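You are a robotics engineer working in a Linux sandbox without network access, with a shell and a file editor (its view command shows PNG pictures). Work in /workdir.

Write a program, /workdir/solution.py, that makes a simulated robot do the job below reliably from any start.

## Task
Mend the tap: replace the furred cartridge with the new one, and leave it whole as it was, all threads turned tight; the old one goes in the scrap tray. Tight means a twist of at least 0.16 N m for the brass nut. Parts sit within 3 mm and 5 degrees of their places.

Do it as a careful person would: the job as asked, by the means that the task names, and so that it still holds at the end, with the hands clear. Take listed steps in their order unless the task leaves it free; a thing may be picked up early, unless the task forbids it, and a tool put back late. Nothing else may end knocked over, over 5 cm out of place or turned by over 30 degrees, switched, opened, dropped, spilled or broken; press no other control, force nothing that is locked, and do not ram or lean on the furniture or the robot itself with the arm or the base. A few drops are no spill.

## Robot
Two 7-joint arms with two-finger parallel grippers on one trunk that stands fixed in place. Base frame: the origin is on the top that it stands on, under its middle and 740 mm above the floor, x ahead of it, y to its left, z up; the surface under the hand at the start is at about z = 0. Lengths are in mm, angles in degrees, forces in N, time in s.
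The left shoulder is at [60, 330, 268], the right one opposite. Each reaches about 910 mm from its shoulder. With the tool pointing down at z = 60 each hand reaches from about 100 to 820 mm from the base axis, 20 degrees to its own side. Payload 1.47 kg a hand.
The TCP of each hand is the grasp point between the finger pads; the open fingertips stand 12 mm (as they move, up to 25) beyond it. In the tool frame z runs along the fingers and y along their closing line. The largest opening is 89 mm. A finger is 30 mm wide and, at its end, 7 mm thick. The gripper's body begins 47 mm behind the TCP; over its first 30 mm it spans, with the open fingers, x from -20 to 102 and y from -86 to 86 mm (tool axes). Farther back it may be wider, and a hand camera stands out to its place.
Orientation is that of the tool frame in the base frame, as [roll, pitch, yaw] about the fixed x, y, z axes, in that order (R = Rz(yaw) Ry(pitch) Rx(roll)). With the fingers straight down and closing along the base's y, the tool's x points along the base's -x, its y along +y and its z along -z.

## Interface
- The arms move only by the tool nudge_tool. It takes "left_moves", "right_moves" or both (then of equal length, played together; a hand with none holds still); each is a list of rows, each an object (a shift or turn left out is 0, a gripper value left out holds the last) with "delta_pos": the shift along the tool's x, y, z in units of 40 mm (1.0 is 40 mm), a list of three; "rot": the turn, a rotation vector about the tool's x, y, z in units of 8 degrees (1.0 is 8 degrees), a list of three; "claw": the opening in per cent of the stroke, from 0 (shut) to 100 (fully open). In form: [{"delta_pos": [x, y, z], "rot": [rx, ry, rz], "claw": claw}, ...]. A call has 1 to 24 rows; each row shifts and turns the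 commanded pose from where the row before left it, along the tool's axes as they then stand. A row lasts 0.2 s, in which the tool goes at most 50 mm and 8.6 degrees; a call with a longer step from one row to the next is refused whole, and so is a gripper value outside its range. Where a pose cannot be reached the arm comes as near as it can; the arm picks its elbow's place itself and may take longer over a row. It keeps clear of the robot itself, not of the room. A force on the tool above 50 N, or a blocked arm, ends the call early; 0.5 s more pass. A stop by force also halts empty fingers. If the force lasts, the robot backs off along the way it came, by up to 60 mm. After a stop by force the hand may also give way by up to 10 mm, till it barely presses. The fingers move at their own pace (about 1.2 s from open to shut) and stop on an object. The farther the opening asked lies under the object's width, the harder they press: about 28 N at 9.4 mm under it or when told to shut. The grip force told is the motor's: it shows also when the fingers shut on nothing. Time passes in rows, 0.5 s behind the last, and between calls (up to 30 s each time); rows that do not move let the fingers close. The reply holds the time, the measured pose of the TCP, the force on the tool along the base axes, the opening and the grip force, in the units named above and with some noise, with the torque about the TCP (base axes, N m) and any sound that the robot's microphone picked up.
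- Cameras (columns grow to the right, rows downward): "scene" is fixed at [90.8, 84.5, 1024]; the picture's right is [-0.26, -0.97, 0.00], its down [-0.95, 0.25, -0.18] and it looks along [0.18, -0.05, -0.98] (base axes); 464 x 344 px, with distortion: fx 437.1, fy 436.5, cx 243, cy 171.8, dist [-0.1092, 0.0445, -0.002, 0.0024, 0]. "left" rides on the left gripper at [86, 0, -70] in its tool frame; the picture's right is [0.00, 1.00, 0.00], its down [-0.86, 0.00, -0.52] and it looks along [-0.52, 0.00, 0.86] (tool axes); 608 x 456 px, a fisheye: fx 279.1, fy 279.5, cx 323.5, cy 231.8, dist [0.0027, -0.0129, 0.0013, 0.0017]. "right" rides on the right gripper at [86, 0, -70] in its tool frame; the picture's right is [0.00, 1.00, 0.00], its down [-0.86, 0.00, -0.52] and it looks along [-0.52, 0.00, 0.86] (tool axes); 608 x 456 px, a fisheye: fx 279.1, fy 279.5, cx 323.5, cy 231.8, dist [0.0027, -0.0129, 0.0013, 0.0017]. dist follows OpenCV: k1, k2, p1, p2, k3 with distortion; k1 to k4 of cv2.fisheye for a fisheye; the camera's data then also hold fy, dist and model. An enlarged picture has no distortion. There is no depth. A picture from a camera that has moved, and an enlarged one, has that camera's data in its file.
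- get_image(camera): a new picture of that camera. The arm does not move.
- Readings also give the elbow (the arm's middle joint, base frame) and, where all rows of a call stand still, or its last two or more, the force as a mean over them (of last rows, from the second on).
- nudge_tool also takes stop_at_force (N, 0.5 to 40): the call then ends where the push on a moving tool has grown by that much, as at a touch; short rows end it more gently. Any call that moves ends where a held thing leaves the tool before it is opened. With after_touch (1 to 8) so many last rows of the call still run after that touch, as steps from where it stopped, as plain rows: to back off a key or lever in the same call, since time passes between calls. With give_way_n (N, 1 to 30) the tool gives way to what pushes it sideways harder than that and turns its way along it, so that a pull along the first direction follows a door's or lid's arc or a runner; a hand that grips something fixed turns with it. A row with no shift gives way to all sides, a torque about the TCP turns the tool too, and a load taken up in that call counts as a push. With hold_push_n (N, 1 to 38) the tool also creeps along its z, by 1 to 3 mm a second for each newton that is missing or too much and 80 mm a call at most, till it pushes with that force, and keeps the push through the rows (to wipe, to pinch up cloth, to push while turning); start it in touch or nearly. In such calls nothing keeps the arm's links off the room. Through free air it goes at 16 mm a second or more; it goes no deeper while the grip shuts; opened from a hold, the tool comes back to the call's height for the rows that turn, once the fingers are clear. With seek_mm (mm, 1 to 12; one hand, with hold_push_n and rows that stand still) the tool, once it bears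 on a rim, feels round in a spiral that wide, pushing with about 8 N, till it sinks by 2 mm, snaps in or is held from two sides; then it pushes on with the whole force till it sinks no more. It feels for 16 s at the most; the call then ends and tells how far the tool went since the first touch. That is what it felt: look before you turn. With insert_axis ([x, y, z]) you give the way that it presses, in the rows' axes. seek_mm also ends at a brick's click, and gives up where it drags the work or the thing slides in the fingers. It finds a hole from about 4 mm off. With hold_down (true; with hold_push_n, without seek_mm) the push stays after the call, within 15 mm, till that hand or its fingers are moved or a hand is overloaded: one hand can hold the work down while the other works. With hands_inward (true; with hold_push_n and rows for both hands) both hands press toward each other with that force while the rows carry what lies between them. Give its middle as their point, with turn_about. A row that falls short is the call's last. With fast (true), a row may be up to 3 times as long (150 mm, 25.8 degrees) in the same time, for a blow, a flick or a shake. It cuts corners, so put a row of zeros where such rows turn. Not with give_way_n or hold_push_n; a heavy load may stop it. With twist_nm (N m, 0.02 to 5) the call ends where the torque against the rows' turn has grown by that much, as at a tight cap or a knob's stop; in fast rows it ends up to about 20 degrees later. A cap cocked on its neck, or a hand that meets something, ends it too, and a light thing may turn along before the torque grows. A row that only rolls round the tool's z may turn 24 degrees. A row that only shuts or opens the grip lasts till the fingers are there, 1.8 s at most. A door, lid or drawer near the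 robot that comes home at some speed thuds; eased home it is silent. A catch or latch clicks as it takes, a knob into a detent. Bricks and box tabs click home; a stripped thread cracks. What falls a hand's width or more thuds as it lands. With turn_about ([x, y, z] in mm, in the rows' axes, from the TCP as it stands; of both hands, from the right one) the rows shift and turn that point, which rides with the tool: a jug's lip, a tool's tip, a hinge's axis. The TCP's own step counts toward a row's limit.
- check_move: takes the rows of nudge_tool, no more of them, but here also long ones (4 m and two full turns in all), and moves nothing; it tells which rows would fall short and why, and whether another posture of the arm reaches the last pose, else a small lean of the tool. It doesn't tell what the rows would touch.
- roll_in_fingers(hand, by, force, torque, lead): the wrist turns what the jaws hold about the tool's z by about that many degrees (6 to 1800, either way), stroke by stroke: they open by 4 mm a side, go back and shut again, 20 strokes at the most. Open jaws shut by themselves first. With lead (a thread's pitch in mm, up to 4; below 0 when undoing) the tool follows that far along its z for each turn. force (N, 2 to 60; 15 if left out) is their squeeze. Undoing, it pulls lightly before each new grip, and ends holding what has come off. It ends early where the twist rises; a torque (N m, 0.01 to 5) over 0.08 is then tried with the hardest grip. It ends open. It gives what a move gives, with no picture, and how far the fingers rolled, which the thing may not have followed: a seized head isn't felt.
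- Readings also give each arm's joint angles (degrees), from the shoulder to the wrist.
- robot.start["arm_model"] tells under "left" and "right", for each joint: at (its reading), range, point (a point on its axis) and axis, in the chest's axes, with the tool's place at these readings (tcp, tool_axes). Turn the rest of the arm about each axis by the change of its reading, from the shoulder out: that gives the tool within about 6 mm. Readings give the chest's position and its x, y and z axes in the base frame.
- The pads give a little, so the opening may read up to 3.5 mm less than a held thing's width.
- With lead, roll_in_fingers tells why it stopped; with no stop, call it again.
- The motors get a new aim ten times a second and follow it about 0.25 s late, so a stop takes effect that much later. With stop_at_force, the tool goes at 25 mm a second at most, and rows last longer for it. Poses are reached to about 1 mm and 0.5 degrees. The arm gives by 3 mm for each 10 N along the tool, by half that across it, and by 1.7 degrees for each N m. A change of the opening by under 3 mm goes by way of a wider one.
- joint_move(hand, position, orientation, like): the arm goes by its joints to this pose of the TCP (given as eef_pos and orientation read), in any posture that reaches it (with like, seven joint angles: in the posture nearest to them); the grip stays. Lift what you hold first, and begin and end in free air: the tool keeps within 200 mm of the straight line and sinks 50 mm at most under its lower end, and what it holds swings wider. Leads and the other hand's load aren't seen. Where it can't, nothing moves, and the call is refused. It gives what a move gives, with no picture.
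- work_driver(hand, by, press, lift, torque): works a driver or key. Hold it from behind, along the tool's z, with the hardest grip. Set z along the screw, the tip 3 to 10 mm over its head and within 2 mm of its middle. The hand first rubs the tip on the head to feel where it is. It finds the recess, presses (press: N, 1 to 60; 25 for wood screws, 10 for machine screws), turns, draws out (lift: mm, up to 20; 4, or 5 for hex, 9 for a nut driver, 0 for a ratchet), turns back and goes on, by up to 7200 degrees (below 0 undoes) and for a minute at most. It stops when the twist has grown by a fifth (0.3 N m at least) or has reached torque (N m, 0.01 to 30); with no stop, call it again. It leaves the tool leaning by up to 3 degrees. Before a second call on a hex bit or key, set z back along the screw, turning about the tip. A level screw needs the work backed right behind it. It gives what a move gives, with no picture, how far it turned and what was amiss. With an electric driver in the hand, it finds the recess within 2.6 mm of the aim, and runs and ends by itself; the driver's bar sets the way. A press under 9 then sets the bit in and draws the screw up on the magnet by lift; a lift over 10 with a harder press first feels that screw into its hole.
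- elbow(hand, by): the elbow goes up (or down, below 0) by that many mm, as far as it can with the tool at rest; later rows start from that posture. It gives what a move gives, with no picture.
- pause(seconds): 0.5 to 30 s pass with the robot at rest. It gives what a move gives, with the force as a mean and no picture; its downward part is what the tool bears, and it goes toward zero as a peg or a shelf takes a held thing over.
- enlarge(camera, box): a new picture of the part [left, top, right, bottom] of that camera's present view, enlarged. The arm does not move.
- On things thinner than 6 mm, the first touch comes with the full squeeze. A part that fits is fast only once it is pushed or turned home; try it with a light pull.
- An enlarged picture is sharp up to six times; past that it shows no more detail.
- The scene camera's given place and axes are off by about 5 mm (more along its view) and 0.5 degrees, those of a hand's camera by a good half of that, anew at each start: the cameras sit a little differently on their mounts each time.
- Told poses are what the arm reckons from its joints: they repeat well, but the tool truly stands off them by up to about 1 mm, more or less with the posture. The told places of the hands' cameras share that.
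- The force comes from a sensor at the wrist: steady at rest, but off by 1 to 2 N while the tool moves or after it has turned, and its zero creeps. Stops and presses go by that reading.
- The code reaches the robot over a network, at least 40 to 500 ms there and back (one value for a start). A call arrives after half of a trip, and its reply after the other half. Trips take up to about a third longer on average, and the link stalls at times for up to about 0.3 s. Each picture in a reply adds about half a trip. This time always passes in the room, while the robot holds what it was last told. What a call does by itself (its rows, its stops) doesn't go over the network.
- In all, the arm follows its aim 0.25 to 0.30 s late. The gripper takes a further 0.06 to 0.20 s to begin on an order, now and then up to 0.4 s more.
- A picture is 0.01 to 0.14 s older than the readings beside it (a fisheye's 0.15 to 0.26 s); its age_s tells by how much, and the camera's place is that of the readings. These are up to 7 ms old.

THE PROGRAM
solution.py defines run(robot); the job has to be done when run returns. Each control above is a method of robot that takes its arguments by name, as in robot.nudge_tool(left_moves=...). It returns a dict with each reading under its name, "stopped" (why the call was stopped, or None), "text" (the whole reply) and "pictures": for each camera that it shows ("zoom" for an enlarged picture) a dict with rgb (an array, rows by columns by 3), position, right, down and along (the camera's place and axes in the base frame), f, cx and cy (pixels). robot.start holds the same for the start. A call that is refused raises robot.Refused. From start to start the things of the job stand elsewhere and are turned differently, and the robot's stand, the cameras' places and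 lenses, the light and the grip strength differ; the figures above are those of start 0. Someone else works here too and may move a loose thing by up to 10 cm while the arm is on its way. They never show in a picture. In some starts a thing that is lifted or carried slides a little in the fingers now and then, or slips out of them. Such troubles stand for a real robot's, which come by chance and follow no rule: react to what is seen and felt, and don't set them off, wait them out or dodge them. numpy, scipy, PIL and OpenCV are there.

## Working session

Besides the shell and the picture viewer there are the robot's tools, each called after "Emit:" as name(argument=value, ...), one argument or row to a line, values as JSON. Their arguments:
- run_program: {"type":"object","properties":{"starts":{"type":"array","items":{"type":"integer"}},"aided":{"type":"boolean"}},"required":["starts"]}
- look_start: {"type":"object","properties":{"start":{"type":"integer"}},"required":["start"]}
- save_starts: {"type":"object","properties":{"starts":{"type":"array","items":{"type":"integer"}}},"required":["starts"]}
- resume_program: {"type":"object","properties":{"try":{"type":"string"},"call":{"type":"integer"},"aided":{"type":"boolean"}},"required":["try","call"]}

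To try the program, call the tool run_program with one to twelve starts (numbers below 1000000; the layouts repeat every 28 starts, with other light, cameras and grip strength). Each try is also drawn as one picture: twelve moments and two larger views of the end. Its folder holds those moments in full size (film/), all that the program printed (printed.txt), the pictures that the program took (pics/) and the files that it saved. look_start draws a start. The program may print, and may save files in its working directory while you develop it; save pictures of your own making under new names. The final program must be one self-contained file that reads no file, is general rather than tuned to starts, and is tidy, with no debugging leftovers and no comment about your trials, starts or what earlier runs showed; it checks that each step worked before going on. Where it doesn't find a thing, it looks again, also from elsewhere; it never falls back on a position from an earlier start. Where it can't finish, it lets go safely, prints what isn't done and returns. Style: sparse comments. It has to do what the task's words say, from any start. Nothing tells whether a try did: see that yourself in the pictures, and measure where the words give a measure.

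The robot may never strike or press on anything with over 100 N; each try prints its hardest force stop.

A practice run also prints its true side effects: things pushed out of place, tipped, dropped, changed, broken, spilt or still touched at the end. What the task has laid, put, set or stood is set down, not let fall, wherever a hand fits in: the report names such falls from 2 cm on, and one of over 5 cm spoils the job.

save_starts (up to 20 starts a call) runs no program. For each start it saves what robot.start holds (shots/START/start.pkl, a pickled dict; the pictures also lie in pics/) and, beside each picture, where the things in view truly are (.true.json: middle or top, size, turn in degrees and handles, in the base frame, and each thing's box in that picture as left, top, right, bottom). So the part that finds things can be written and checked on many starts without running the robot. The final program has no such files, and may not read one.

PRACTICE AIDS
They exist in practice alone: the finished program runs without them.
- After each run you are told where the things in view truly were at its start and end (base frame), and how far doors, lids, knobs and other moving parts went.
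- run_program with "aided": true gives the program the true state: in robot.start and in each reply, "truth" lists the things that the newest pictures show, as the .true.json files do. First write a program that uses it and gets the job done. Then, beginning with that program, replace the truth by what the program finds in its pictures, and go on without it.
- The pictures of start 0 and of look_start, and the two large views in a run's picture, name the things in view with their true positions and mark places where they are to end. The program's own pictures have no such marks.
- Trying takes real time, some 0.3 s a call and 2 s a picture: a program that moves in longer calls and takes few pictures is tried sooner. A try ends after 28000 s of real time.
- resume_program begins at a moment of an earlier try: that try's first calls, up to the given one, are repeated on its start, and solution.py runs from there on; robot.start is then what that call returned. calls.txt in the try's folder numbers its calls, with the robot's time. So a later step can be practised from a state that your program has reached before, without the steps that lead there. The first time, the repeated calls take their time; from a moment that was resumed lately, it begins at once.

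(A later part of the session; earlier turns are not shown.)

```bash
cd /workdir && cat src/c_hand.py src/d_bench.py
```

```text
class Failed(Exception):
    """A step cannot be finished."""


class Retry(Exception):
    """The part is not where it should be; it has to be found and taken again."""


class Hand:
    """Moves in base coordinates, tracking the commanded pose to which the rows are relative."""

    def __init__(self, robot, side):
        self.robot, self.side = robot, side
        self.loaded = False
        self.mount_error = np.zeros(6)
        self.read(robot.start)
        self.aim, self.trust = self.pose, 1
        self.lens = View(robot.start['pictures'][side], self.mount_error)
        self.mount = self.pose.inverse() @ self.lens.told

    def read(self, reply):
        def value(key):
            return np.array(reply[f'{self.side}_{key}'], float)

        self.pose = Pose(value('eef_pos'), Rotation.from_euler('xyz', value('orientation'), degrees=True).as_matrix())
        self.force, self.moment = value('contact_force'), value('moment')
        self.width, self.wrist = float(value('width')), value('joint angles')[6]
        self.text = reply['text']

    def resync(self):
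        self.aim, self.trust = self.pose, 0

    def play(self, rows, **options):
        """Returns whether the rows were stopped early."""
        for i in range(0, len(rows), 24):
            reply = self.robot.nudge_tool(**{f'{self.side}_moves': rows[i:i + 24]}, **options)
            self.read(reply)
            if reply['stopped']:
                self.resync()
                break
        if self.loaded and (self.width < 4 or 'left the' in str(reply['stopped'])):
            self.loaded = False
            raise Retry('it slipped out of the fingers')
        return bool(reply['stopped'])

    def spin(self, start, goal):
        """The turn from start to goal, the way round that suits the wrist's range."""
        spin = turn_of(start.rot.T @ goal.rot)
        if abs(spin[2]) > 60 and abs(self.wrist + spin[2]) > 180:
            spin *= 1 - 360 / np.linalg.norm(spin)
        return spin

    def move(self, goal, step=40, opening=None, settle=0, free=True, **options):
        """A straight, eased move; free says that it ends touching nothing."""
        shift, spin = goal.pos - self.aim.pos, self.spin(self.aim, goal)
        count = max(np.linalg.norm(shift) / step, np.linalg.norm(spin) / 8, 1e-6)
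        tail = [.4, .15, .04] if step > 6 and count > .3 else []
        body = max(count - sum(tail), 0)
        parts = np.array([body / np.ceil(body) for _ in range(int(np.ceil(body)))] + tail)
        rows, rot = [], self.aim.rot
        for part in parts / parts.sum():
            rows.append({'delta_pos': (rot.T @ shift * part / 40).tolist(), 'rot': (spin * part / 8).tolist()})
            rot = rot @ turn(spin * part)
        if opening is not None:
            rows[0]['claw'] = min(100, opening / .89)
        self.aim = goal
        stopped = self.play(rows + [{'delta_pos': [0, 0, 0]}] * settle, **options)
        if free and not stopped:
            self.trust = min(self.trust + 1, 4)
            self.aim = Pose(goal.pos + (self.pose.pos - goal.pos) / self.trust,
                            goal.rot @ turn(turn_of(goal.rot.T @ self.pose.rot) / self.trust))
        return stopped

    def rise(self, height, **options):
        return self.move(self.aim.shifted(UP * height), **options)

    def roll(self, angle, rise=0., step=22, **options):
        """Turn about the tool's axis; above 0 is clockwise from above."""
        count = max(1, int(np.ceil(abs(angle) / step)))
        self.aim = self.aim @ Pose(-UP * rise, turn(UP * angle))
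        return self.play([{'rot': [0, 0, angle / count / 8], 'delta_pos': [0, 0, -rise / count / 40]}] * count, **options)

    def reaches(self, poses):
        rows = [{'delta_pos': (a.rot.T @ (b.pos - a.pos) / 40).tolist(), 'rot': (turn_of(a.rot.T @ b.rot) / 8).tolist()}
                for a, b in zip([self.aim, *poses], poses)]
        rows[0]['rot'] = (self.spin(self.aim, poses[0]) / 8).tolist()
        return 'fall short' not in self.robot.check_move(**{f'{self.side}_moves': rows})['text']

    def open(self, opening):
        self.loaded = False
        self.play([{'claw': min(100, opening / .89)}])

    def shut(self, width):
        self.play([{'claw': 0}])
        if not width - 4 < self.width < width + 2.5:
            raise Retry('the fingers did not close on it')
        self.loaded = True

    def picture(self):
        return View(self.robot.get_image(camera=self.side)['pictures'][self.side], self.mount_error)

    def zoom(self, point, radius):
        local = (self.pose @ self.mount).inverse()(point)
        size = np.array(self.lens.rgb.shape[1::-1])
        half = np.clip(self.lens.focal[0] * np.arctan(radius / np.linalg.norm(local)), 40, 190)
        middle = np.clip(self.lens.project(self.lens.told(local)), half, size - half)
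        box = [int(v) for v in (*(middle - half), *(middle + half))]
        return View(self.robot.enlarge(camera=self.side, box=box)['pictures']['zoom'], self.mount_error)


@dataclass(frozen=True, eq=False)
class Block:
    """An obstacle: a rounded rectangle that reaches up to top."""
    pose: Pose
    half: tuple
    radius: float
    top: float

    def distance(self, points):
        local = np.abs(self.pose.inverse()(points)[..., :2]) - self.half
        return np.linalg.norm(np.maximum(local, 0), axis=-1) - self.radius


def hull(opening):
    """Points on the outside of the hand and wrist, in the tool frame."""
    half = opening / 2
    points = [(x, s * y, overhang(opening)) for x in (-15, 15) for y in (half, half + 12) for s in (-1, 1)]
    points += [(x, s * y, z) for x in (-20, 20) for y, z in ((half + 40, -15), (86, -47)) for s in (-1, 1)]
    points += [(x, y, -47) for x in (-25, 20, 65, 105) for y in (-45, 0, 45)]
    points += [55 * toward(a) - UP * z for z in (120, 190, 260) for a in range(0, 360, 60)]
    return np.array(points, float)


class Bench:
    """A map of the table, seen from above: its colours and where it is bare."""
    CELL = 4.
    CORNER = np.array([0., -600, 0])
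    SIZE = (170, 280)

    def __init__(self, views):
        i, j = np.indices(self.SIZE)
        self.cells = self.CORNER + self.CELL * np.stack([i, j, 0 * i], -1)
        colours = np.array([view.colours(self.cells) for view in views])[..., :2]
        warmth = colours[..., 0] - colours[..., 1]
        self.board, self.wood = (np.median(colours[np.abs(warmth - np.nanpercentile(warmth, share)) < .15], 0)
                                 for share in (4, 70))
        self.level = np.full(self.SIZE, np.nan)
        for view in views:
            level = self.bare(view)
            self.level = np.where(np.isfinite(level), level, self.level)

    def index(self, points):
        cell = np.rint((points - self.CORNER) / self.CELL).astype(int)
        return tuple(np.clip(cell[..., k], 0, self.SIZE[k] - 1) for k in range(2))

    def tones(self, view, points):
        """Warmth (board 0, wood 1), yellowness (red below 0) and log brightness against the bench."""
        colours = view.colours(points)
        span, chroma = self.wood - self.board, colours[..., :2] - self.board
        warmth = chroma @ span / (span @ span)
        plain = colours[..., 2][(np.abs(warmth - 1) < .25) | (np.abs(warmth) < .15)]
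        return warmth, chroma @ unit(span[::-1] * [1, -1]), colours[..., 2] - (np.median(plain) if plain.size else 0)

    def bare(self, view):
        """Height of the bare table or board in each cell, NaN where the view shows something else."""
        warmth, yellow, _ = self.tones(view, self.cells + UP * BOARD_TOP / 2)
        plain = np.abs(yellow) < .13
        return np.select([plain & (np.abs(warmth - 1.02) < .34), plain & (np.abs(warmth) < .16)], [0, BOARD_TOP], np.nan)

    def tinted(self, view, tint, height):
        warmth, yellow, light = self.tones(view, self.cells + UP * height)
        return {'red': yellow < -.25,
                'yellow': (yellow > .14) & (warmth > .8),
                'blue': np.clip(-5 * np.nan_to_num(warmth) - .4, 0, 1),
                'chrome': (np.abs(warmth - .42) < .2) & (light > -.5),
                'brown': (warmth > .65) & (light < -.4)}[tint]

    def spots(self, view, tint, height, allowed=True):
        """Places where the tint is densest, best first."""
        density = ndimage.gaussian_filter(1. * self.tinted(view, tint, height) * allowed, 12 / self.CELL)
        peaks = (density == ndimage.maximum_filter(density, 11)) & (density > .02)
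        return self.cells[peaks][np.argsort(-density[peaks])]

    def tray(self, view):
        """Pose of the yellow patch that has the tray's size, long side along x."""
        patches = ndimage.binary_fill_holes(ndimage.binary_closing(self.tinted(view, 'yellow', 30), iterations=2))
        labels, count = ndimage.label(ndimage.binary_opening(patches, iterations=2))
        for label in range(1, count + 1):
            (x, y), sides, angle = cv2.minAreaRect(self.cells[labels == label][:, :2].astype(np.float32))
            if np.abs(np.sort(sides) - [84, 128]).max() < 18:
                return upright([x, y, self.support([x, y, 0], 50)], angle if sides[0] > sides[1] else angle + 90)
        return None

    def support(self, point, radius):
        """Height of what a thing of that radius would stand on at point."""
        near = self.level[np.linalg.norm((self.cells - point) * FLAT, axis=-1) < radius + 30]
        return BOARD_TOP if (near == BOARD_TOP).sum() > (near == 0).sum() else 0.

    def flat_room(self):
        """Distance from each cell to the edge of the table, the board or a thing."""
        return self.CELL * sum(ndimage.distance_transform_edt(ndimage.median_filter(self.level == z, 3)) for z in (0, BOARD_TOP))

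    def mark_unknown(self, blocks):
        """Whatever is neither bare nor one of the known blocks counts as tall."""
        known = np.isfinite(self.level) | np.any([block.distance(self.cells) < 30 for block in blocks], 0)
        self.unknown_room = self.CELL * ndimage.distance_transform_edt(~ndimage.binary_opening(~known, iterations=2))

    def room(self, points, blocks):
        """Least sideways gap between each set of points and anything that stands as high."""
        gaps = np.where(points[..., 2] < 280, self.unknown_room[self.index(points)] + .15 * points[..., 2] - 15, 99)
        for block in blocks:
            gaps = np.minimum(gaps, np.where(points[..., 2] < block.top + 8, block.distance(points), 99))
        return gaps.min(-1)
```

```bash
cd /workdir && cat src/e_job.py src/z_dev.py
```

```text
GOOD = .45  # share of a shape's edges that a picture has to show
CLEAR = 220.  # the hand and its load travel above this height
YAWS = range(-90, 166, 15)
LOOKOUTS = ((330, 60), (330, -220), (260, -80), (400, -80), (330, 230), (400, -380))


class Job:
    def __init__(self, robot):
        self.hand, self.spare = Hand(robot, 'right'), Hand(robot, 'left')
        self.on_tap = [OLD, NUT, SHROUD, LEVER, CAP]
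        self.where = {}
        self.strays = []
        self.bench = self.tap = self.tray = None
        self.part = self.held = None
        self.tap_lost = False

    # Getting about

    def blocks(self, but=None):
        blocks = [Block(self.tap, (75, 70), 2, PLATE_TOP), Block(self.tap, (0, 0), 28, 205),
                  Block(self.tap @ upright(90 * X), (70, 0), 15, 140), Block(self.tap @ upright(45 * X), (45, 0), 10, 192),
                  Block(self.tray, (62, 40), 4, 38), Block(upright(10 * X), (15, 0), 45, 400), *self.strays]
        blocks += [Block(upright([60, y, 0]), (0, 0), 68, 400) for y in (-330, 330)]
        if but is not OLD:
            blocks.append(Block(self.tray, (0, 0), 20, 100))
        for part, pose in self.where.items():
            if part is but:
                continue
            middle, radius, half = pose(part.middle), part.shape.radius, part.shape.height / 2
            if 45 < pose.lean < 135:
                blocks.append(Block(upright(middle, heading(pose.rot[:, 2])), (half, radius), 0, middle[2] + radius))
            else:
                blocks.append(Block(upright(middle), (0, 0), radius, middle[2] + half))
            if part is LEVER:
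                blocks.append(Block(upright(pose(45 * X), pose.yaw), (40, 0), 10, middle[2] + half))
        return blocks

    def above(self, tool):
        hang = 25 if self.held is None else max(25, *self.held([0 * UP, 2 * self.part.middle])[:, 2] + 5)
        return Pose(tool.pos * FLAT + UP * max(CLEAR + hang, tool.pos[2]), tool.rot)

    def go(self, tool, opening=None):
        """Up, across and down to the pose."""
        hand = self.hand
        legs = [tool]
        if np.linalg.norm((tool.pos - hand.aim.pos) * FLAT) > 30 or np.linalg.norm(hand.spin(hand.aim, tool)) > 25:
            legs = [self.above(hand.aim), self.above(tool), tool]
        for leg in legs:
            last = leg is tool
            if last or np.linalg.norm(leg.pos - hand.aim.pos) > 5 and np.linalg.norm(leg.pos - tool.pos) > 5:
                hand.move(leg, opening=opening if last else None, settle=2 * last)
                if np.linalg.norm(hand.pose.pos - leg.pos) > 12:
                    raise Retry('the arm fell short')

    def easiest(self, tools, part, opening, like):
        """The reachable tool pose with the most room round the hand."""
        room = self.bench.room(np.array([tool(hull(opening)) for tool in tools]), self.blocks(but=part))
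        cost = np.array([abs(wrap(tool.yaw - like)) / 20 for tool in tools]) - np.minimum(room, 25)
        for i in np.argsort(cost):
            if self.hand.reaches([self.above(tools[i]), tools[i]]):
                return tools[i]
        raise Failed(f'the {part.name} is out of reach')

    def free_places(self, points, radius, part, near):
        """Bare, flat places sorted by cost, for points (per yaw) that need room round them."""
        bench = self.bench
        flat = bench.flat_room()[::3, ::3]
        places = (bench.cells + UP * bench.level[..., None])[::3, ::3][flat > radius + 12]
        reach = np.linalg.norm(places[:, :2] - [60, -330], axis=1)
        places = places[(reach > 235) & (reach < 620) & (places[:, 0] > 140) & (places[:, 0] < 500)]
        blocks, options = self.blocks(but=part), []
        for yaw, cloud in points.items():
            room = bench.room(places[:, None] + cloud, blocks)
            cost = np.linalg.norm(places - near, axis=1) + .6 * abs(wrap(yaw - self.tap.yaw)) - 12 * np.minimum(room, 32)
            options += [(c, place, yaw) for c, place, r in zip(cost, places, room) if r > 8]
        return [(place, yaw) for _, place, yaw in sorted(options, key=lambda option: option[0])]

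    # Looking

    def lookouts(self, first=()):
        for x, y in (*first, *LOOKOUTS):
            tool = Pose(np.array([np.clip(x, 240, 420), np.clip(y, -400, 250), 400.]), down(165) @ turn(20 * Y))
            if self.hand.aim.pos[2] < CLEAR + 20:
                self.hand.move(self.above(self.hand.aim))
            self.hand.move(tool, opening=None if self.part else 89, settle=1)
            yield self.hand.picture()

    def tap_stack(self):
        return [(part.shape, part.seat) for part in self.on_tap if part in (NUT, SHROUD, LEVER, CAP)][-3:]

    def survey(self):
        self.spare.move(Pose(np.array([260., 560, 400]), down(180)))
        views = []
        for view in self.lookouts():
            views.append(view)
            if len(views) < 2:
                continue
            self.bench = Bench(views)
            self.tray = self.bench.tray(view) or self.tray or self.bench.tray(views[0])
            if self.tray:
                break
        else:
            raise Failed('the scrap tray was not found')
        self.find_tap(views[0])
        self.calibrate()
        self.bench.mark_unknown(self.blocks())
        self.search(NEW, [(330, -100)])
        self.bench.mark_unknown(self.blocks())

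    def find_tap(self, first):
        """By its red cap."""
        stack = [(replace(shape, lines=()), z) for shape, z in self.tap_stack()]
        spots = [spot for spot in self.bench.spots(first, 'red', 203) if spot[0] > 140]
        for view in self.lookouts([spot[:2] + [55, 0] for spot in spots[:1]]):
            for spot in [spot for spot in self.bench.spots(view, 'red', 203) if spot[0] > 140][:3]:
                close = self.hand.zoom(spot + UP * 170, 120)
                fit = close.fit(stack, upright(spot), (7, 7, 3, 0, 0, 0))
                if fit.match > .35:
                    turns = [upright(fit.pose.pos, yaw) for yaw in range(0, 360, 4)]
                    pose = close.best_fit([PLATE, *self.tap_stack()], turns, (1, 1, 1, 0, 0, 2)).pose
                    self.tap = upright(pose.pos * FLAT, pose.yaw)
                    return
        raise Failed('the tap was not found')

    def calibrate(self):
        """Find how the camera sits on its mount, by viewing the tap from several sides and heights."""
        stack = [(replace(shape, lines=()), z) for shape, z in self.tap_stack()]
        sights = []
        for yaw, height in ((160, 400), (160, 265), (40, 265), (-80, 265), (40, 400), (self.tap.yaw, 265)):
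            self.hand.move(Pose(self.tap.pos + UP * height, down(yaw)), settle=2)
            view = self.hand.zoom(self.tap(UP * 185), 48)
            fit = view.fit(stack, self.tap, (5, 5, 4, 0, 0, 0))
            if fit.match > .4:
                sights.append((view, view.camera.inverse()(fit.pose(UP * 195))))
        if len(sights) < 4:
            raise Failed('the tap cannot be seen well enough')

        def misfit(values):
            out = [values[:3] / 3, values[3:6] / .3, [(values[8] - 195) / .7]]
            for view, seen in sights:
                view.remount(values[:6])
                miss = view.camera.inverse()(values[6:]) - seen
                along = miss @ unit(seen)
                out += [(miss - along * unit(seen)) / .15, [along / .8]]
            return np.concatenate(out)

        values = least_squares(misfit, np.r_[np.zeros(6), self.tap(UP * 195)], loss='soft_l1').x
        self.hand.mount_error = values[:6]
        self.place_tap(Pose(values[6:], self.tap.rot))

    def place_tap(self, pose):
        self.tap = upright(pose.pos * FLAT, pose.yaw)
        self.where.update({part: self.tap.shifted(UP * part.seat) for part in self.on_tap})

    def sight_tap(self):
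        """Update the tap's pose from close by; returns the view."""
        stack = [NECK] + [(part.shape, part.seat) for part in self.on_tap]
        view = self.hand.zoom(self.tap(UP * (stack[-1][1] + stack[-1][0].height - 15)), 55)
        fit = view.fit(stack, self.tap, (2.5, 2.5, .4, 0, 0, 0))
        if fit.match < .27:
            self.tap_lost = True
            raise Retry('the tap is not where it was')
        plate = view.refine([PLATE], fit.pose, (1, 1, 2, 0, 0, 2), reach=3)
        self.place_tap(Pose(fit.pose.pos, plate.pose.rot if plate.match > .15 else self.tap.rot))
        return view

    def find_tap_again(self):
        stack = [PLATE, NECK] + [(part.shape, part.seat) for part in self.on_tap]
        turns = [upright(self.tap.pos, self.tap.yaw + yaw) for yaw in range(-40, 41, 5)]
        for _ in self.lookouts([self.tap.pos[:2] + [55, 0]]):
            fit = self.hand.zoom(self.tap(UP * 100), 200).best_fit(stack, turns, (55, 55, 0, 0, 0, 3))
            if fit.match > .3:
                self.place_tap(fit.pose)
                self.tap_lost = False
                return
        raise Failed('the tap is no longer seen')

    def guesses(self, part, spot):
        """Ways in which the part may rest at that spot."""
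        on_plate = np.abs(self.tap.inverse()(spot)[:2]).max() < 72
        floor = spot * FLAT + UP * (PLATE_TOP if on_plate else 5)
        yaws = range(0, 360, 8)
        if part is LEVER:
            return [[upright(floor - 10 * toward(yaw), yaw) for yaw in yaws]]
        side = floor + UP * part.shape.radius
        return [[upright(floor, self.tap.yaw)], [lying(side - min(part.middle[2], 25) * toward(yaw), yaw) for yaw in yaws]]

    def search(self, part, first):
        """Look for the part all over the bench, by its colour first and then by its edges."""
        bench = self.bench
        others = [block for block in self.blocks(but=part) if block.top != PLATE_TOP and block.top != 38]
        allowed = np.all([block.distance(bench.cells) > 0 for block in others], 0) & (bench.unknown_room > 0)
        height = min(part.shape.height, 25) + 4
        for view in self.lookouts(first):
            for spot in bench.spots(view, part.tint, height, allowed)[:4]:
                close = self.hand.zoom(spot + UP * height, 75)
                fit = max((close.best_fit(part.stack, poses, (14, 14, 5, 3, 3, 5)) for poses in self.guesses(part, spot)),
                          key=lambda f: f.match)
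                if fit.match > GOOD:
                    self.where[part] = fit.pose
                    return
        raise Failed(f'the {part.name} was not found')

    def look_at(self, part, pose):
        """The part's pose if it is near the given one, else None."""
        view = self.hand.zoom(pose(part.middle), max(part.width, part.shape.height * .8) / 2 + (30 if part is LEVER else 20))
        fit = view.fit(part.stack, pose, (5, 5, 3, 1.5, 1.5, 4))
        return fit.pose if fit.match > GOOD else None

    def look_in_hand(self):
        """Measure how the part sits in the fingers."""
        part, hand = self.part, self.hand
        view = hand.zoom((hand.pose @ self.held)(part.middle), max(part.width, part.shape.height) / 2 + 18)
        tool = view.told @ hand.mount.inverse()
        fits = []
        for pitch in (0, 8, -8, 16, -16, 25, -25, 35, -35):
            swing = Pose(12 * UP, turn(pitch * Y)) @ upright(-12 * UP)
            fits.append(view.fit(part.stack, tool @ swing @ self.held, (5, .8, 6, .5, 4, 2), tool.rot))
            if fits[-1].match > .6:
                break
        fit = max(fits, key=lambda f: f.match)
        if fit.match > .4:
            self.held = tool.inverse() @ fit.pose
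        return fit.match > .4

    # Taking and setting down

    def grips(self, part, pose):
        if pose.lean < 45:
            yaws = (pose.yaw, pose.yaw + 180) if part is LEVER else (pose.yaw, self.tap.yaw, *YAWS)
            return [upright(pose.pos, yaw) @ part.grip for yaw in yaws]
        yaw = heading(pose.rot[:, 2])
        middle = pose(UP * min(part.middle[2], 22))
        tcp = middle + UP * (overhang(part.width) - min(part.shape.radius - 2.5, 14))
        return [Pose(tcp, down(yaw)), Pose(tcp, down(yaw + 180))]

    def hover(self, part):
        """Bring the open hand over the part; returns the pose from which to grip it."""
        opening = part.width + 24
        for _ in range(4):
            if self.tap_lost:
                self.find_tap_again()
            pose = self.where[part]
            grips = self.grips(part, pose)
            tool = grips[0] if pose.pos[2] > 100 else self.easiest(grips, part, opening, pose.yaw)
            top = max(pose(2 * part.middle)[2], 85)
            self.go(Pose(tool.pos * FLAT + UP * (top + 48), tool.rot), opening)
            seen = self.look_at(part, pose)
            if seen:
                self.where[part] = seen
                return min(self.grips(part, seen), key=lambda grip: abs(wrap(grip.yaw - tool.yaw)))
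            if part in self.on_tap:
                self.tap_lost = True
            else:
                self.search(part, [pose.pos[:2] + [55, 0]])
        raise Failed(f'the {part.name} cannot be made out')

    def grasp(self, part, tool):
        hand, pose = self.hand, self.where[part]
        top = pose(2 * part.middle)[2] if pose.lean < 45 else pose.pos[2] + part.shape.radius
        hand.move(Pose(tool.pos * FLAT + UP * hand.aim.pos[2], tool.rot), step=20)
        hand.move(Pose(tool.pos * FLAT + UP * (top + 34), tool.rot), step=25)
        if hand.move(tool, step=5, settle=1, stop_at_force=8):
            raise Retry('the fingers met something')
        hand.shut(part.width)
        if pose.lean < 45 and part is not LEVER:
            pose = upright(pose.pos, tool.yaw)
        self.part, self.held = part, hand.pose.inverse() @ pose

    def take(self, part):
        tool = self.hover(part)
        if self.where[part].lean > 45:
            self.stand_up(part, tool)
            tool = self.hover(part)
            if self.where[part].lean > 45:
                raise Retry('it does not stand')
        self.grasp(part, tool)
        on_tap = self.where[part].pos[2] > 100
        if on_tap and part is NUT:
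            self.unscrew()
        if part in self.on_tap:
            self.on_tap.remove(part)
        if on_tap:
            foot = (self.hand.aim @ self.held).pos[2]
            if self.hand.rise(max(part.entry + 4 - foot, 5), step=2 if part is CAP else 4, free=False, stop_at_force=20):
                self.hand.open(part.width + 16)
                raise Retry('it sticks')
        self.hand.move(self.above(self.hand.aim), step=25)

    def release(self):
        hand = self.hand
        self.where[self.part] = hand.pose @ self.held
        hand.open(hand.width + 16)
        self.part = self.held = None

    def set_down(self, place):
        """Lower the held part to that pose until it rests, and let go."""
        hand = self.hand
        hand.move((place @ self.held.inverse()).shifted(UP * 60), settle=2)
        seen = self.look_in_hand()
        tool = place @ self.held.inverse()
        hand.move(tool.shifted(UP * (14 if seen else 50)), step=20)
< truncated lines 303-320 >
... range(4):
            for spot, yaw in self.free_places(points, part.shape.radius, part, self.tap.pos - 100 * Y)[:200:8]:
                tool = upright(spot, yaw) @ self.held.inverse()
                if self.hand.reaches([self.above(tool), tool]):
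                    break
            else:
                break
            past_handle = [tool @ upright(side * Y * (part is LEVER)) for side in (-120, 120)]
            self.go(self.above(min(past_handle, key=lambda pose: np.linalg.norm(pose.pos[:2] - [300, -100]))))
            if self.is_bare(spot, part.shape.radius + 12):
                self.go(self.above(tool))
                self.set_down(upright(spot, yaw))
                return
        raise Failed(f'there is no room for the {part.name}')

    def stand_up(self, part, tool):
        """Lay the part in the open, take it with a leaning hand, and set it on its foot."""
        hand, opening = self.hand, part.width + 24
        rest = lying(UP * part.shape.radius, 0)
        side = rest.inverse() @ Pose(np.array([33, 0, max(31, part.shape.radius + 11)]), down(0) @ turn(-20 * Y))
        self.grasp(part, tool)
        hand.move(self.above(hand.aim), step=25)
        along = heading(self.where[part].rot[:, 2])
        flat = Pose(rest.rot.T @ turn(-UP * along) @ (tool.pos - self.where[part].pos), rest.rot.T @ down(tool.yaw - along))
        self.held = flat.inverse()
        back = upright(-60 * UP)
        stations = [rest @ flat, rest @ side, side, side @ back]
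        cloud = np.vstack([station(hull(opening)) for station in stations] + [[(x, 0, 5) for x in (0, 40, 85)]])
        points = {yaw: upright(0 * X, yaw)(cloud) for yaw in (*range(75, 151, 15), -45, -75)}
        for spot, yaw in self.free_places(points, 50, part, self.tap.pos - 250 * Y)[:400:10]:
            lay, pick, stand, leave = (upright(spot, yaw) @ station for station in stations)
            if hand.reaches([self.above(lay), lay]) and hand.reaches(
                    [self.above(pick), pick, pick.shifted(UP * 110), stand.shifted(UP * 110), stand, leave]):
                break
        else:
            raise Failed(f'there is no room to stand the {part.name} up')
        self.go(self.above(lay))
        self.set_down(upright(spot, yaw) @ rest)
        self.go(pick.shifted(UP * 70), opening)
        seen = self.look_at(part, self.where[part])
        if not seen or np.linalg.norm(seen.pos - (upright(spot, yaw) @ rest).pos) > 30:
            raise Retry('it rolled away')
        place = upright(seen.pos * FLAT + UP * spot[2], heading(seen.rot[:, 2]))
        self.where[part] = place @ rest
        self.grasp(part, place @ rest @ side)
        hand.rise(110, step=25)
        hand.move((place @ side).shifted(UP * 110))
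        self.set_down(place)
        hand.open(opening)
        hand.move(hand.aim @ back, step=15)
        hand.rise(140)
        hand.move(self.above(Pose(hand.aim.pos, down(yaw))))

    def scrap(self, part):
        for _ in range(4):
            floor = self.tray.shifted(UP * TRAY_FLOOR)
            tools = [upright(floor.pos, floor.yaw + yaw) @ self.held.inverse() for yaw in (90, 270, 60, 120, 240, 300)]
            tool = self.easiest(tools, part, part.width + 16, self.tap.yaw)
            self.go(self.above(tool))
            if self.sight_tray() < 12:
                self.set_down(upright(self.tray.pos + UP * TRAY_FLOOR, (tool @ self.held).yaw))
                self.hand.rise(85, settle=2)
                self.where[part] = self.look_at(part, self.where[part]) or self.where[part]
                self.hand.move(self.above(self.hand.aim), settle=1)
                self.sight_tray()
                if not self.in_tray(part):
                    raise Retry('it is not in the tray')
                return
        raise Failed('the tray does not stay in place')

    def sight_tray(self):
        """Update the tray's pose; returns how far it has moved."""
        old, tray = self.tray, self.bench.tray(self.hand.picture())
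        if not tray:
            tray = next(filter(None, map(self.bench.tray, self.lookouts([old.pos[:2] + [55, 0]]))), None)
        if not tray:
            raise Failed('the scrap tray is no longer seen')
        self.tray = tray
        return np.linalg.norm(tray.pos - old.pos)

    def in_tray(self, part):
        x, y, _ = self.tray.inverse()(self.where[part](UP * 20))
        return abs(x) < 52 and abs(y) < 30

    # Work on the tap

    def regrip_nut(self, axis, height, wrist):
        """Open, turn the wrist back to that angle and grip the nut again, centred on its axis."""
        hand = self.hand
        hand.open(62)
        hand.move(upright(axis * FLAT + UP * height, hand.aim.yaw) @ NUT.grip, step=2)
        hand.roll(wrist - hand.wrist)
        hand.shut(NUT.width)

    def unscrew(self):
        hand, nut = self.hand, self.where[NUT].pos
        height = nut[2]
        for _ in range(11):
            if height > 130.7:
                start = hand.aim
                if not hand.rise(4, step=1, stop_at_force=4, free=False):
                    self.held = NUT.grip.inverse()
                    return
                hand.move(start, step=2, free=False)
            self.regrip_nut(nut, height, 110)
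            if hand.roll(-240, rise=1):
                raise Retry('the nut does not turn')
            height = min(height + 1, 132.5)
        raise Failed('the nut does not come off')

    def tighten(self):
        hand = self.hand
        height = (hand.pose @ self.held).pos[2]
        for stroke in range(9):
            self.regrip_nut(self.tap.pos, height, -130)
            if stroke == 0:
                hand.rise(-1.2, step=1, free=False)
            height = max(height - 1, NUT.seat)
            slack = hand.moment[2]
            if hand.roll(240, rise=-1, step=10, twist_nm=.07):
                for _ in range(14):
                    hand.roll(3, step=1.5)
                    if hand.moment[2] - max(slack, 0) > .25:
                        self.held = NUT.grip.inverse()
                        return
        raise Retry('the nut does not draw tight')

    def lower(self, part, tool):
        """Slide the held part onto the tap; returns whether it is home."""
        hand = self.hand
        slack = {NUT: 7.5, CAP: 3}.get(part, 1.3)
        hand.move(Pose(tool.pos * FLAT + UP * hand.aim.pos[2], tool.rot), step=10)
        if not hand.move(tool.shifted(UP * (part.entry - part.seat + 4)), step=5, settle=1, stop_at_force=5):
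            hand.move(tool.shifted(-UP * 4), step=1 if part is CAP else 2, stop_at_force=5, free=False)
        if hand.pose.pos[2] - tool.pos[2] > slack:
            hand.play([{'delta_pos': [0, 0, 0]}] * 2, hold_push_n=8, seek_mm=3)
            hand.resync()
        return hand.pose.pos[2] - tool.pos[2] < slack

    def mount(self, part):
        hand = self.hand
        for _ in range(3):
            aside = [-25, 48 * (part is LEVER), 0]
            self.go(self.above(self.tap @ upright(aside) @ self.held.inverse()))
            if not self.look_in_hand() or (upright(0 * X) @ part.grip @ self.held).lean > 10:
                self.park(part)
                raise Retry('it sits askew in the fingers')
            view = self.sight_tap()
            axis = self.tap
            if part in (LEVER, CAP):
                axis = view.refine([STEM], axis, (.5, .5, 0, 0, 0, 0), reach=.8).pose
            if self.lower(part, axis.shifted(UP * part.seat) @ self.held.inverse()):
                break
            hand.rise(CLEAR - (hand.aim @ self.held).pos[2], step=5)
        else:
            self.park(part)
            raise Retry('it does not go on')
        snapped = False
        if part is NUT:
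            self.tighten()
        if part is CAP:
            snapped = 'snap' in hand.text
            hand.rise(-8, step=.5, free=False)
            snapped |= 'snap' in hand.text
        self.release()
        hand.move(Pose(hand.aim.pos * FLAT + UP * 252, hand.aim.rot), step=20, settle=2)
        seat = self.tap.shifted(UP * part.seat)
        seen = self.look_at(part, seat)
        if not seen:
            raise Retry('it is not seen on the tap')
        self.where[part] = seen
        miss = seen.pos - seat.pos
        if miss[2] > (1.5 if part is not CAP or snapped else .6) or np.linalg.norm(miss[:2]) > 2 or seen.lean > 4:
            raise Retry('it is not home')
        if part is LEVER and abs(wrap(seen.yaw - seat.yaw)) > 2.5:
            raise Retry('it does not point along the spout')
        self.on_tap.append(part)

    def let_go(self):
        """Set down whatever is still held, and lift the open hand clear."""
        hand = self.hand
        if hand.loaded:
            hand.move(self.above(hand.aim), step=10)
            self.park(self.part)
        elif self.part:
            below = (hand.pose @ self.held).pos * FLAT
            over_tap = np.linalg.norm(below - self.tap.pos) < 15
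            self.where[self.part] = self.tap.shifted(UP * self.part.seat) if over_tap else upright(below, hand.pose.yaw)
        self.part = self.held = None
        hand.open(min(max(hand.width + 16, 60), 89))
        hand.move(self.above(hand.aim), step=20)

    def transfer(self, part, deliver):
        for _ in range(5):
            try:
                self.take(part)
                deliver(part)
                return
            except Retry as trouble:
                print(f'{part.name}: {trouble}; trying again')
                self.let_go()
        raise Failed(f'the {part.name} cannot be handled')

    def steps(self):
        yield 'look over the bench', self.survey
        for part in (CAP, LEVER, SHROUD, NUT):
            yield f'take off the {part.name}', lambda part=part: self.transfer(part, self.park)
        yield 'put the furred cartridge in the tray', lambda: self.transfer(OLD, self.scrap)
        for part in (NEW, NUT, SHROUD, LEVER, CAP):
            yield f'fit the {part.name}', lambda part=part: self.transfer(part, self.mount)


def run(robot):
    job = Job(robot)
    steps = list(job.steps())
    try:
        while steps:
            steps[0][1]()
            steps.pop(0)
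    except (Failed, Retry, robot.Refused) as trouble:
        print(f'Stopped: {trouble}. Not done: ' + ', '.join(name for name, _ in steps))
        job.let_go()
    job.hand.rise(70)


# ---- development logging ----
import os, time, traceback
np.set_printoptions(precision=2, suppress=True, linewidth=200)
_print = print
def print(*a, **k):
    t = ' '.join(map(str, a))
    if 'trying again' in t or t.startswith('Stopped') or '!!' in t or 'BARE False' in t: DEV['notes'].append('%d %s' % (DEV['n'], t.strip()[:130]))
    _print(*a, **k)
DEV = dict(notes=[], truth={}, clock=0, n=0, depth=0, last={})
NAMES = {'cap': 'lever cap', 'lever': 'tap lever', 'shroud': 'chrome shroud', 'nut': 'brass nut'}
def _true(part):
    t = DEV['truth'].get(NAMES.get(part.name, part.name))
    return 'true %s yaw %s tilt %s @%.0f' % (t['centre'], t['yaw'], t['tilt'], t['at']) if t else ''
class Spy:
    def __init__(s, r): s.r, s.start, s.Refused = r, r.start, r.Refused
    def __getattr__(s, name):
        def call(**k):
            r = getattr(s.r, name)(**k); DEV['n'] += 1; DEV['clock'] = r.get('clock', DEV['clock'])
            for t in r.get('truth') or []:
                if 'centre' in t:
                    o = DEV['truth'].get(t['name'])
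                    if o and np.linalg.norm(np.subtract(o['centre'], t['centre'])) > 6 and t['name'] != DEV.get('held'): print('      !! moved', t['name'], o['centre'], t['centre'], t['tilt'])
                    DEV['truth'][t['name']] = dict(t, at=DEV['clock'])
            if name == 'check_move' and 'short' in r['text']: print('      check:', r['text'][:140])
            return r
        return call
def _wrap(cls, name, after=None, before=None):
    f = getattr(cls, name)
    def g(self, *a, **k):
        if before: before(self, *a, **k)
        r = f(self, *a, **k)
        if after: after(self, r, *a, **k)
        return r
    setattr(cls, name, g)
_read = Hand.read
def _rd(s, r):
    _read(s, r)
    if not hasattr(s, 'aim'): return
    extra = [l[:230] for l in r['text'].split('\n') if not l.startswith(('left_', 'right_', 'chest', 'clock', 'right joints', 'left joints'))]
    print('%3d %6.1f %s' % (DEV['n'], r['clock'], s.side[0]), s.pose.pos, 'e', s.pose.pos - s.aim.pos, 'yaw %.1f lean %.1f' % (s.pose.yaw, 180 - s.pose.lean), 'F', s.force, 'M', s.moment, 'w', s.width, 'J7 %d' % s.wrist, ' | '.join(extra).replace('the force on the tool changed by as much as was asked; the commanded pose now lies on', 'FORCE')[:260])
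Hand.read = _rd
def _fit(v, r, stack, *a, **k):
    if DEV['depth']: return
    print('      fit n=%d pos %s lean %.1f yaw %.1f match %.2f' % (DEV['n'], r.pose.pos, r.pose.lean, r.pose.yaw, r.match))
    key = DEV['n']; im, best = DEV['last'].get(key, (None, -1))
    if r.match <= best: return
    DEV['last'] = {key: (None, r.match)}
    im = v.rgb[..., ::-1].copy(); _, px, n = v.outline(stack, r.pose); g, w = v.nearest_edges(px, n, 2)
    for p, gg, ww in zip(px, g, w): cv2.circle(im, tuple(int(c) for c in np.rint(p * 8)), 12, (0, 255, 0) if ww > .5 and abs(gg) < 1.2 else (255, 0, 255), -1, cv2.LINE_AA, 3)
    cv2.putText(im, '%d %s %.2f' % (key, DEV.get('step', ''), r.match), (3, 24), 0, .8, (0, 255, 255), 2)
    cv2.imwrite('fit_%03d.jpg' % key, im)
_wrap(View, 'fit', _fit)
def _in(*a, **k): DEV['depth'] += 1
def _out(v, r, stack, *a, **k): DEV['depth'] -= 1; _fit(v, r, stack)
_wrap(View, 'best_fit', _out, _in)
for _n in 'survey calibrate take park scrap mount stand_up search unscrew tighten let_go'.split():
    def _b(s, *a, _n=_n, **k):
        DEV['step'] = _n + ' ' + (a[0].name if a and isinstance(a[0], Part) else ''); print('##', DEV['step'], 'cpu %.0f' % time.process_time())
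    _wrap(Job, _n, before=_b)
_wrap(Job, 'calibrate', lambda s, r: print('   CAL', s.hand.mount_error, s.tap.pos, s.tap.yaw, _true(CAP)))
_wrap(Job, 'look_at', lambda s, r, part, pose: print('   SEEN', part.name, r and r(part.middle), _true(part)))
_wrap(Job, 'look_in_hand', lambda s, r: print('   HELD', s.part.name, r, s.held.pos, turn_of(s.held.rot @ down(0)), _true(s.part)))
_wrap(Job, 'sight_tap', lambda s, r: print('   TAP', s.tap.pos, '%.1f' % s.tap.yaw))
_wrap(Job, 'sight_tray', lambda s, r: print('   TRAY', s.tray.pos, '%.1f' % s.tray.yaw, r))
_wrap(Job, 'is_bare', lambda s, r, *a: print('   BARE', r, a))
_wrap(Job, 'lower', lambda s, r, part, tool: print('   LOWER', part.name, r, s.hand.pose.pos - tool.pos))
_wrap(Job, 'grasp', lambda s, r, part, tool: DEV.update(held=NAMES.get(part.name, part.name)))
_wrap(Job, 'release', lambda s, r: DEV.update(held=None))
_run = run
def run(robot):
    try: _run(Spy(robot))
    except Exception: traceback.print_exc(file=__import__('sys').stdout); DEV['notes'].append('CRASH ' + traceback.format_exc()[-400:])
    _print('\n'.join([' ' * 99] * 26)); _print('\n'.join(DEV['notes'][-12:])); print('END', DEV['n'], DEV['clock'])
```

```bash
cd /workdir && sed -n 255,300p src/e_job.py; cat show.sh stat1.py dev.py mont.py; nproc; free -g
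```

```text
                self.search(part, [pose.pos[:2] + [55, 0]])
        raise Failed(f'the {part.name} cannot be made out')

    def grasp(self, part, tool):
        hand, pose = self.hand, self.where[part]
        top = pose(2 * part.middle)[2] if pose.lean < 45 else pose.pos[2] + part.shape.radius
        hand.move(Pose(tool.pos * FLAT + UP * hand.aim.pos[2], tool.rot), step=20)
        hand.move(Pose(tool.pos * FLAT + UP * (top + 34), tool.rot), step=25)
        if hand.move(tool, step=5, settle=1, stop_at_force=8):
            raise Retry('the fingers met something')
        hand.shut(part.width)
        if pose.lean < 45 and part is not LEVER:
            pose = upright(pose.pos, tool.yaw)
        self.part, self.held = part, hand.pose.inverse() @ pose

    def take(self, part):
        tool = self.hover(part)
        if self.where[part].lean > 45:
            self.stand_up(part, tool)
            tool = self.hover(part)
            if self.where[part].lean > 45:
                raise Retry('it does not stand')
        self.grasp(part, tool)
        on_tap = self.where[part].pos[2] > 100
        if on_tap and part is NUT:
            self.unscrew()
        if part in self.on_tap:
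            self.on_tap.remove(part)
        if on_tap:
            foot = (self.hand.aim @ self.held).pos[2]
            if self.hand.rise(max(part.entry + 4 - foot, 5), step=2 if part is CAP else 4, free=False, stop_at_force=20):
                self.hand.open(part.width + 16)
                raise Retry('it sticks')
        self.hand.move(self.above(self.hand.aim), step=25)

    def release(self):
        hand = self.hand
        self.where[self.part] = hand.pose @ self.held
        hand.open(hand.width + 16)
        self.part = self.held = None

    def set_down(self, place):
        """Lower the held part to that pose until it rests, and let go."""
        hand = self.hand
        hand.move((place @ self.held.inverse()).shifted(UP * 60), settle=2)
        seen = self.look_in_hand()
# show.sh RUN from to
cut -c1-${W:-230} runs/$1/printed.txt | awk '/^      fit/ && $NF<0.33 && !/lean 0.0/ {next} {print}' | sed 's/stopped in row \([0-9]*\) (right hand): FORCE.*/FSTOP \1/; s/  */ /g' | awk -v a=$2 -v b=$3 '/^ ?[0-9]+ [0-9.]+ [rl] /{n=$1} n>=a && n<=b && NF {print}'
import re,sys,glob,numpy as np
np.set_printoptions(precision=2,suppress=True,linewidth=200)
def vec(s): return np.array(s.split(),float)
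for f in sorted(glob.glob('runs/%s_start*/'%sys.argv[1]), key=lambda s:int(re.findall(r'start(\d+)',s)[0])):
    import os
    L=open(f+('log.txt' if os.path.exists(f+'log.txt') else 'printed.txt')).read().split('\n'); out=[]; out2=[]; fit=None; seen=None; grasp=None; w0=0; tap=None
    for l in L:
        m=re.search(r'fit n=\d+ pos \[(.*?)\]',l)
        if m: fit=vec(m[1])
        m=re.match(r' *\d+ +[\d.]+ r \[(.*?)\].*yaw (\S+) lean.* w (\S+)',l)
        if m:
            pos,yaw,w=vec(m[1]),np.radians(float(m[2])),float(m[3])
            R=np.array([[np.cos(yaw),np.sin(yaw),0],[np.sin(yaw),-np.cos(yaw),0],[0,0,-1]])
            if seen is not None and w<w0-15 and grasp is None: grasp=R@(seen-pos)
            w0=w
        if l.startswith('   CAL'): cal=l[7:48]
        if l.startswith('   TAP'): tap=fit
        if l.startswith('   SEEN') and 'None' not in l:
            seen=fit; grasp=None
            if tap is not None:
                d=R@(seen-tap); out2.append('%s(%.1f,%.1f|%.1f)'%(l.split()[1][:3],d[0],d[1],tap[2])); tap=None
        m=re.match(r'   HELD (.*?) True \[(.*?)\]',l)
        if m and grasp is not None:
            d=vec(m[2])-grasp; out.append('%s(%.1f,%.1f,%.1f)'%(m[1][:3],*d)); grasp=None; seen=None
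    print(f[9:-1],cal); print('  held-seen',' '.join(out[:11])); print('  after-tap',' '.join(out2[:6]))
import pickle,cv2,numpy as np,glob,time
from mont import mont
np.set_printoptions(precision=2,suppress=True,linewidth=170)
def load(*names):
    g={'__name__':'__main__'}
    exec(compile(''.join(open('src/'+n).read() for n in names),'sol','exec'),g);return g
def pic(l):
    p=dict(l['pic']);p['rgb']=cv2.imdecode(p.pop('png'),1)[...,::-1].copy();return p
def truth(l,name):
    return next((t for t in l['truth'] or [] if t['name']==name and 'centre' in t),None)
def overlay(view,fits,text='',k=1):
    im=cv2.resize(view.rgb[...,::-1].copy(),None,fx=k,fy=k,interpolation=cv2.INTER_CUBIC)
    for stack,pose in fits:
        _,px,n=view.outline(stack,pose);g,w=view.nearest_edges(px,n,2)
        for p,gg,ww in zip(px,g,w):
            cv2.circle(im,tuple(np.rint(((p+.5)*k-.5)*8).astype(int)),12,(0,255,0) if ww>.5 and abs(gg)<1.2 else (255,0,255),-1,cv2.LINE_AA,3)
    cv2.putText(im,text,(3,16),0,.55,(0,255,255),2)
    return im
import json
def filepic(f):
    d=json.load(open(f[:-4]+'.json'));d['rgb']=cv2.imread(f)[...,::-1].copy();return d
import sys,cv2,numpy as np
def mont(files,out,cols=3,w=None,rot=False):
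    ims=[cv2.imread(f) if isinstance(f,str) else f for f in files]
    if rot: ims=[cv2.rotate(i,cv2.ROTATE_180) for i in ims]
    if w: ims=[cv2.resize(i,(w,int(i.shape[0]*w/i.shape[1])),interpolation=cv2.INTER_AREA if w<i.shape[1] else cv2.INTER_CUBIC) for i in ims]
    H=max(i.shape[0] for i in ims);W=max(i.shape[1] for i in ims)
    rows=(len(ims)+cols-1)//cols
    o=np.zeros((rows*H,cols*W,3),np.uint8)
    for k,i in enumerate(ims):
        o[k//cols*H:k//cols*H+i.shape[0],k%cols*W:k%cols*W+i.shape[1]]=i
        if isinstance(files[k],str): cv2.putText(o,'/'.join(files[k].split('/')[-3:]).replace('/pics',''),(k%cols*W+3,k//cols*H+14),0,0.45,(0,255,0),1)
    cv2.imwrite(out,o)
if __name__=='__main__':
    mont(sys.argv[4:],sys.argv[1],int(sys.argv[2]),int(sys.argv[3]) or None)
2
               total        used        free      shared  buff/cache   available
Mem:               3           0           3           0           0           3
Swap:              0           0           0
```

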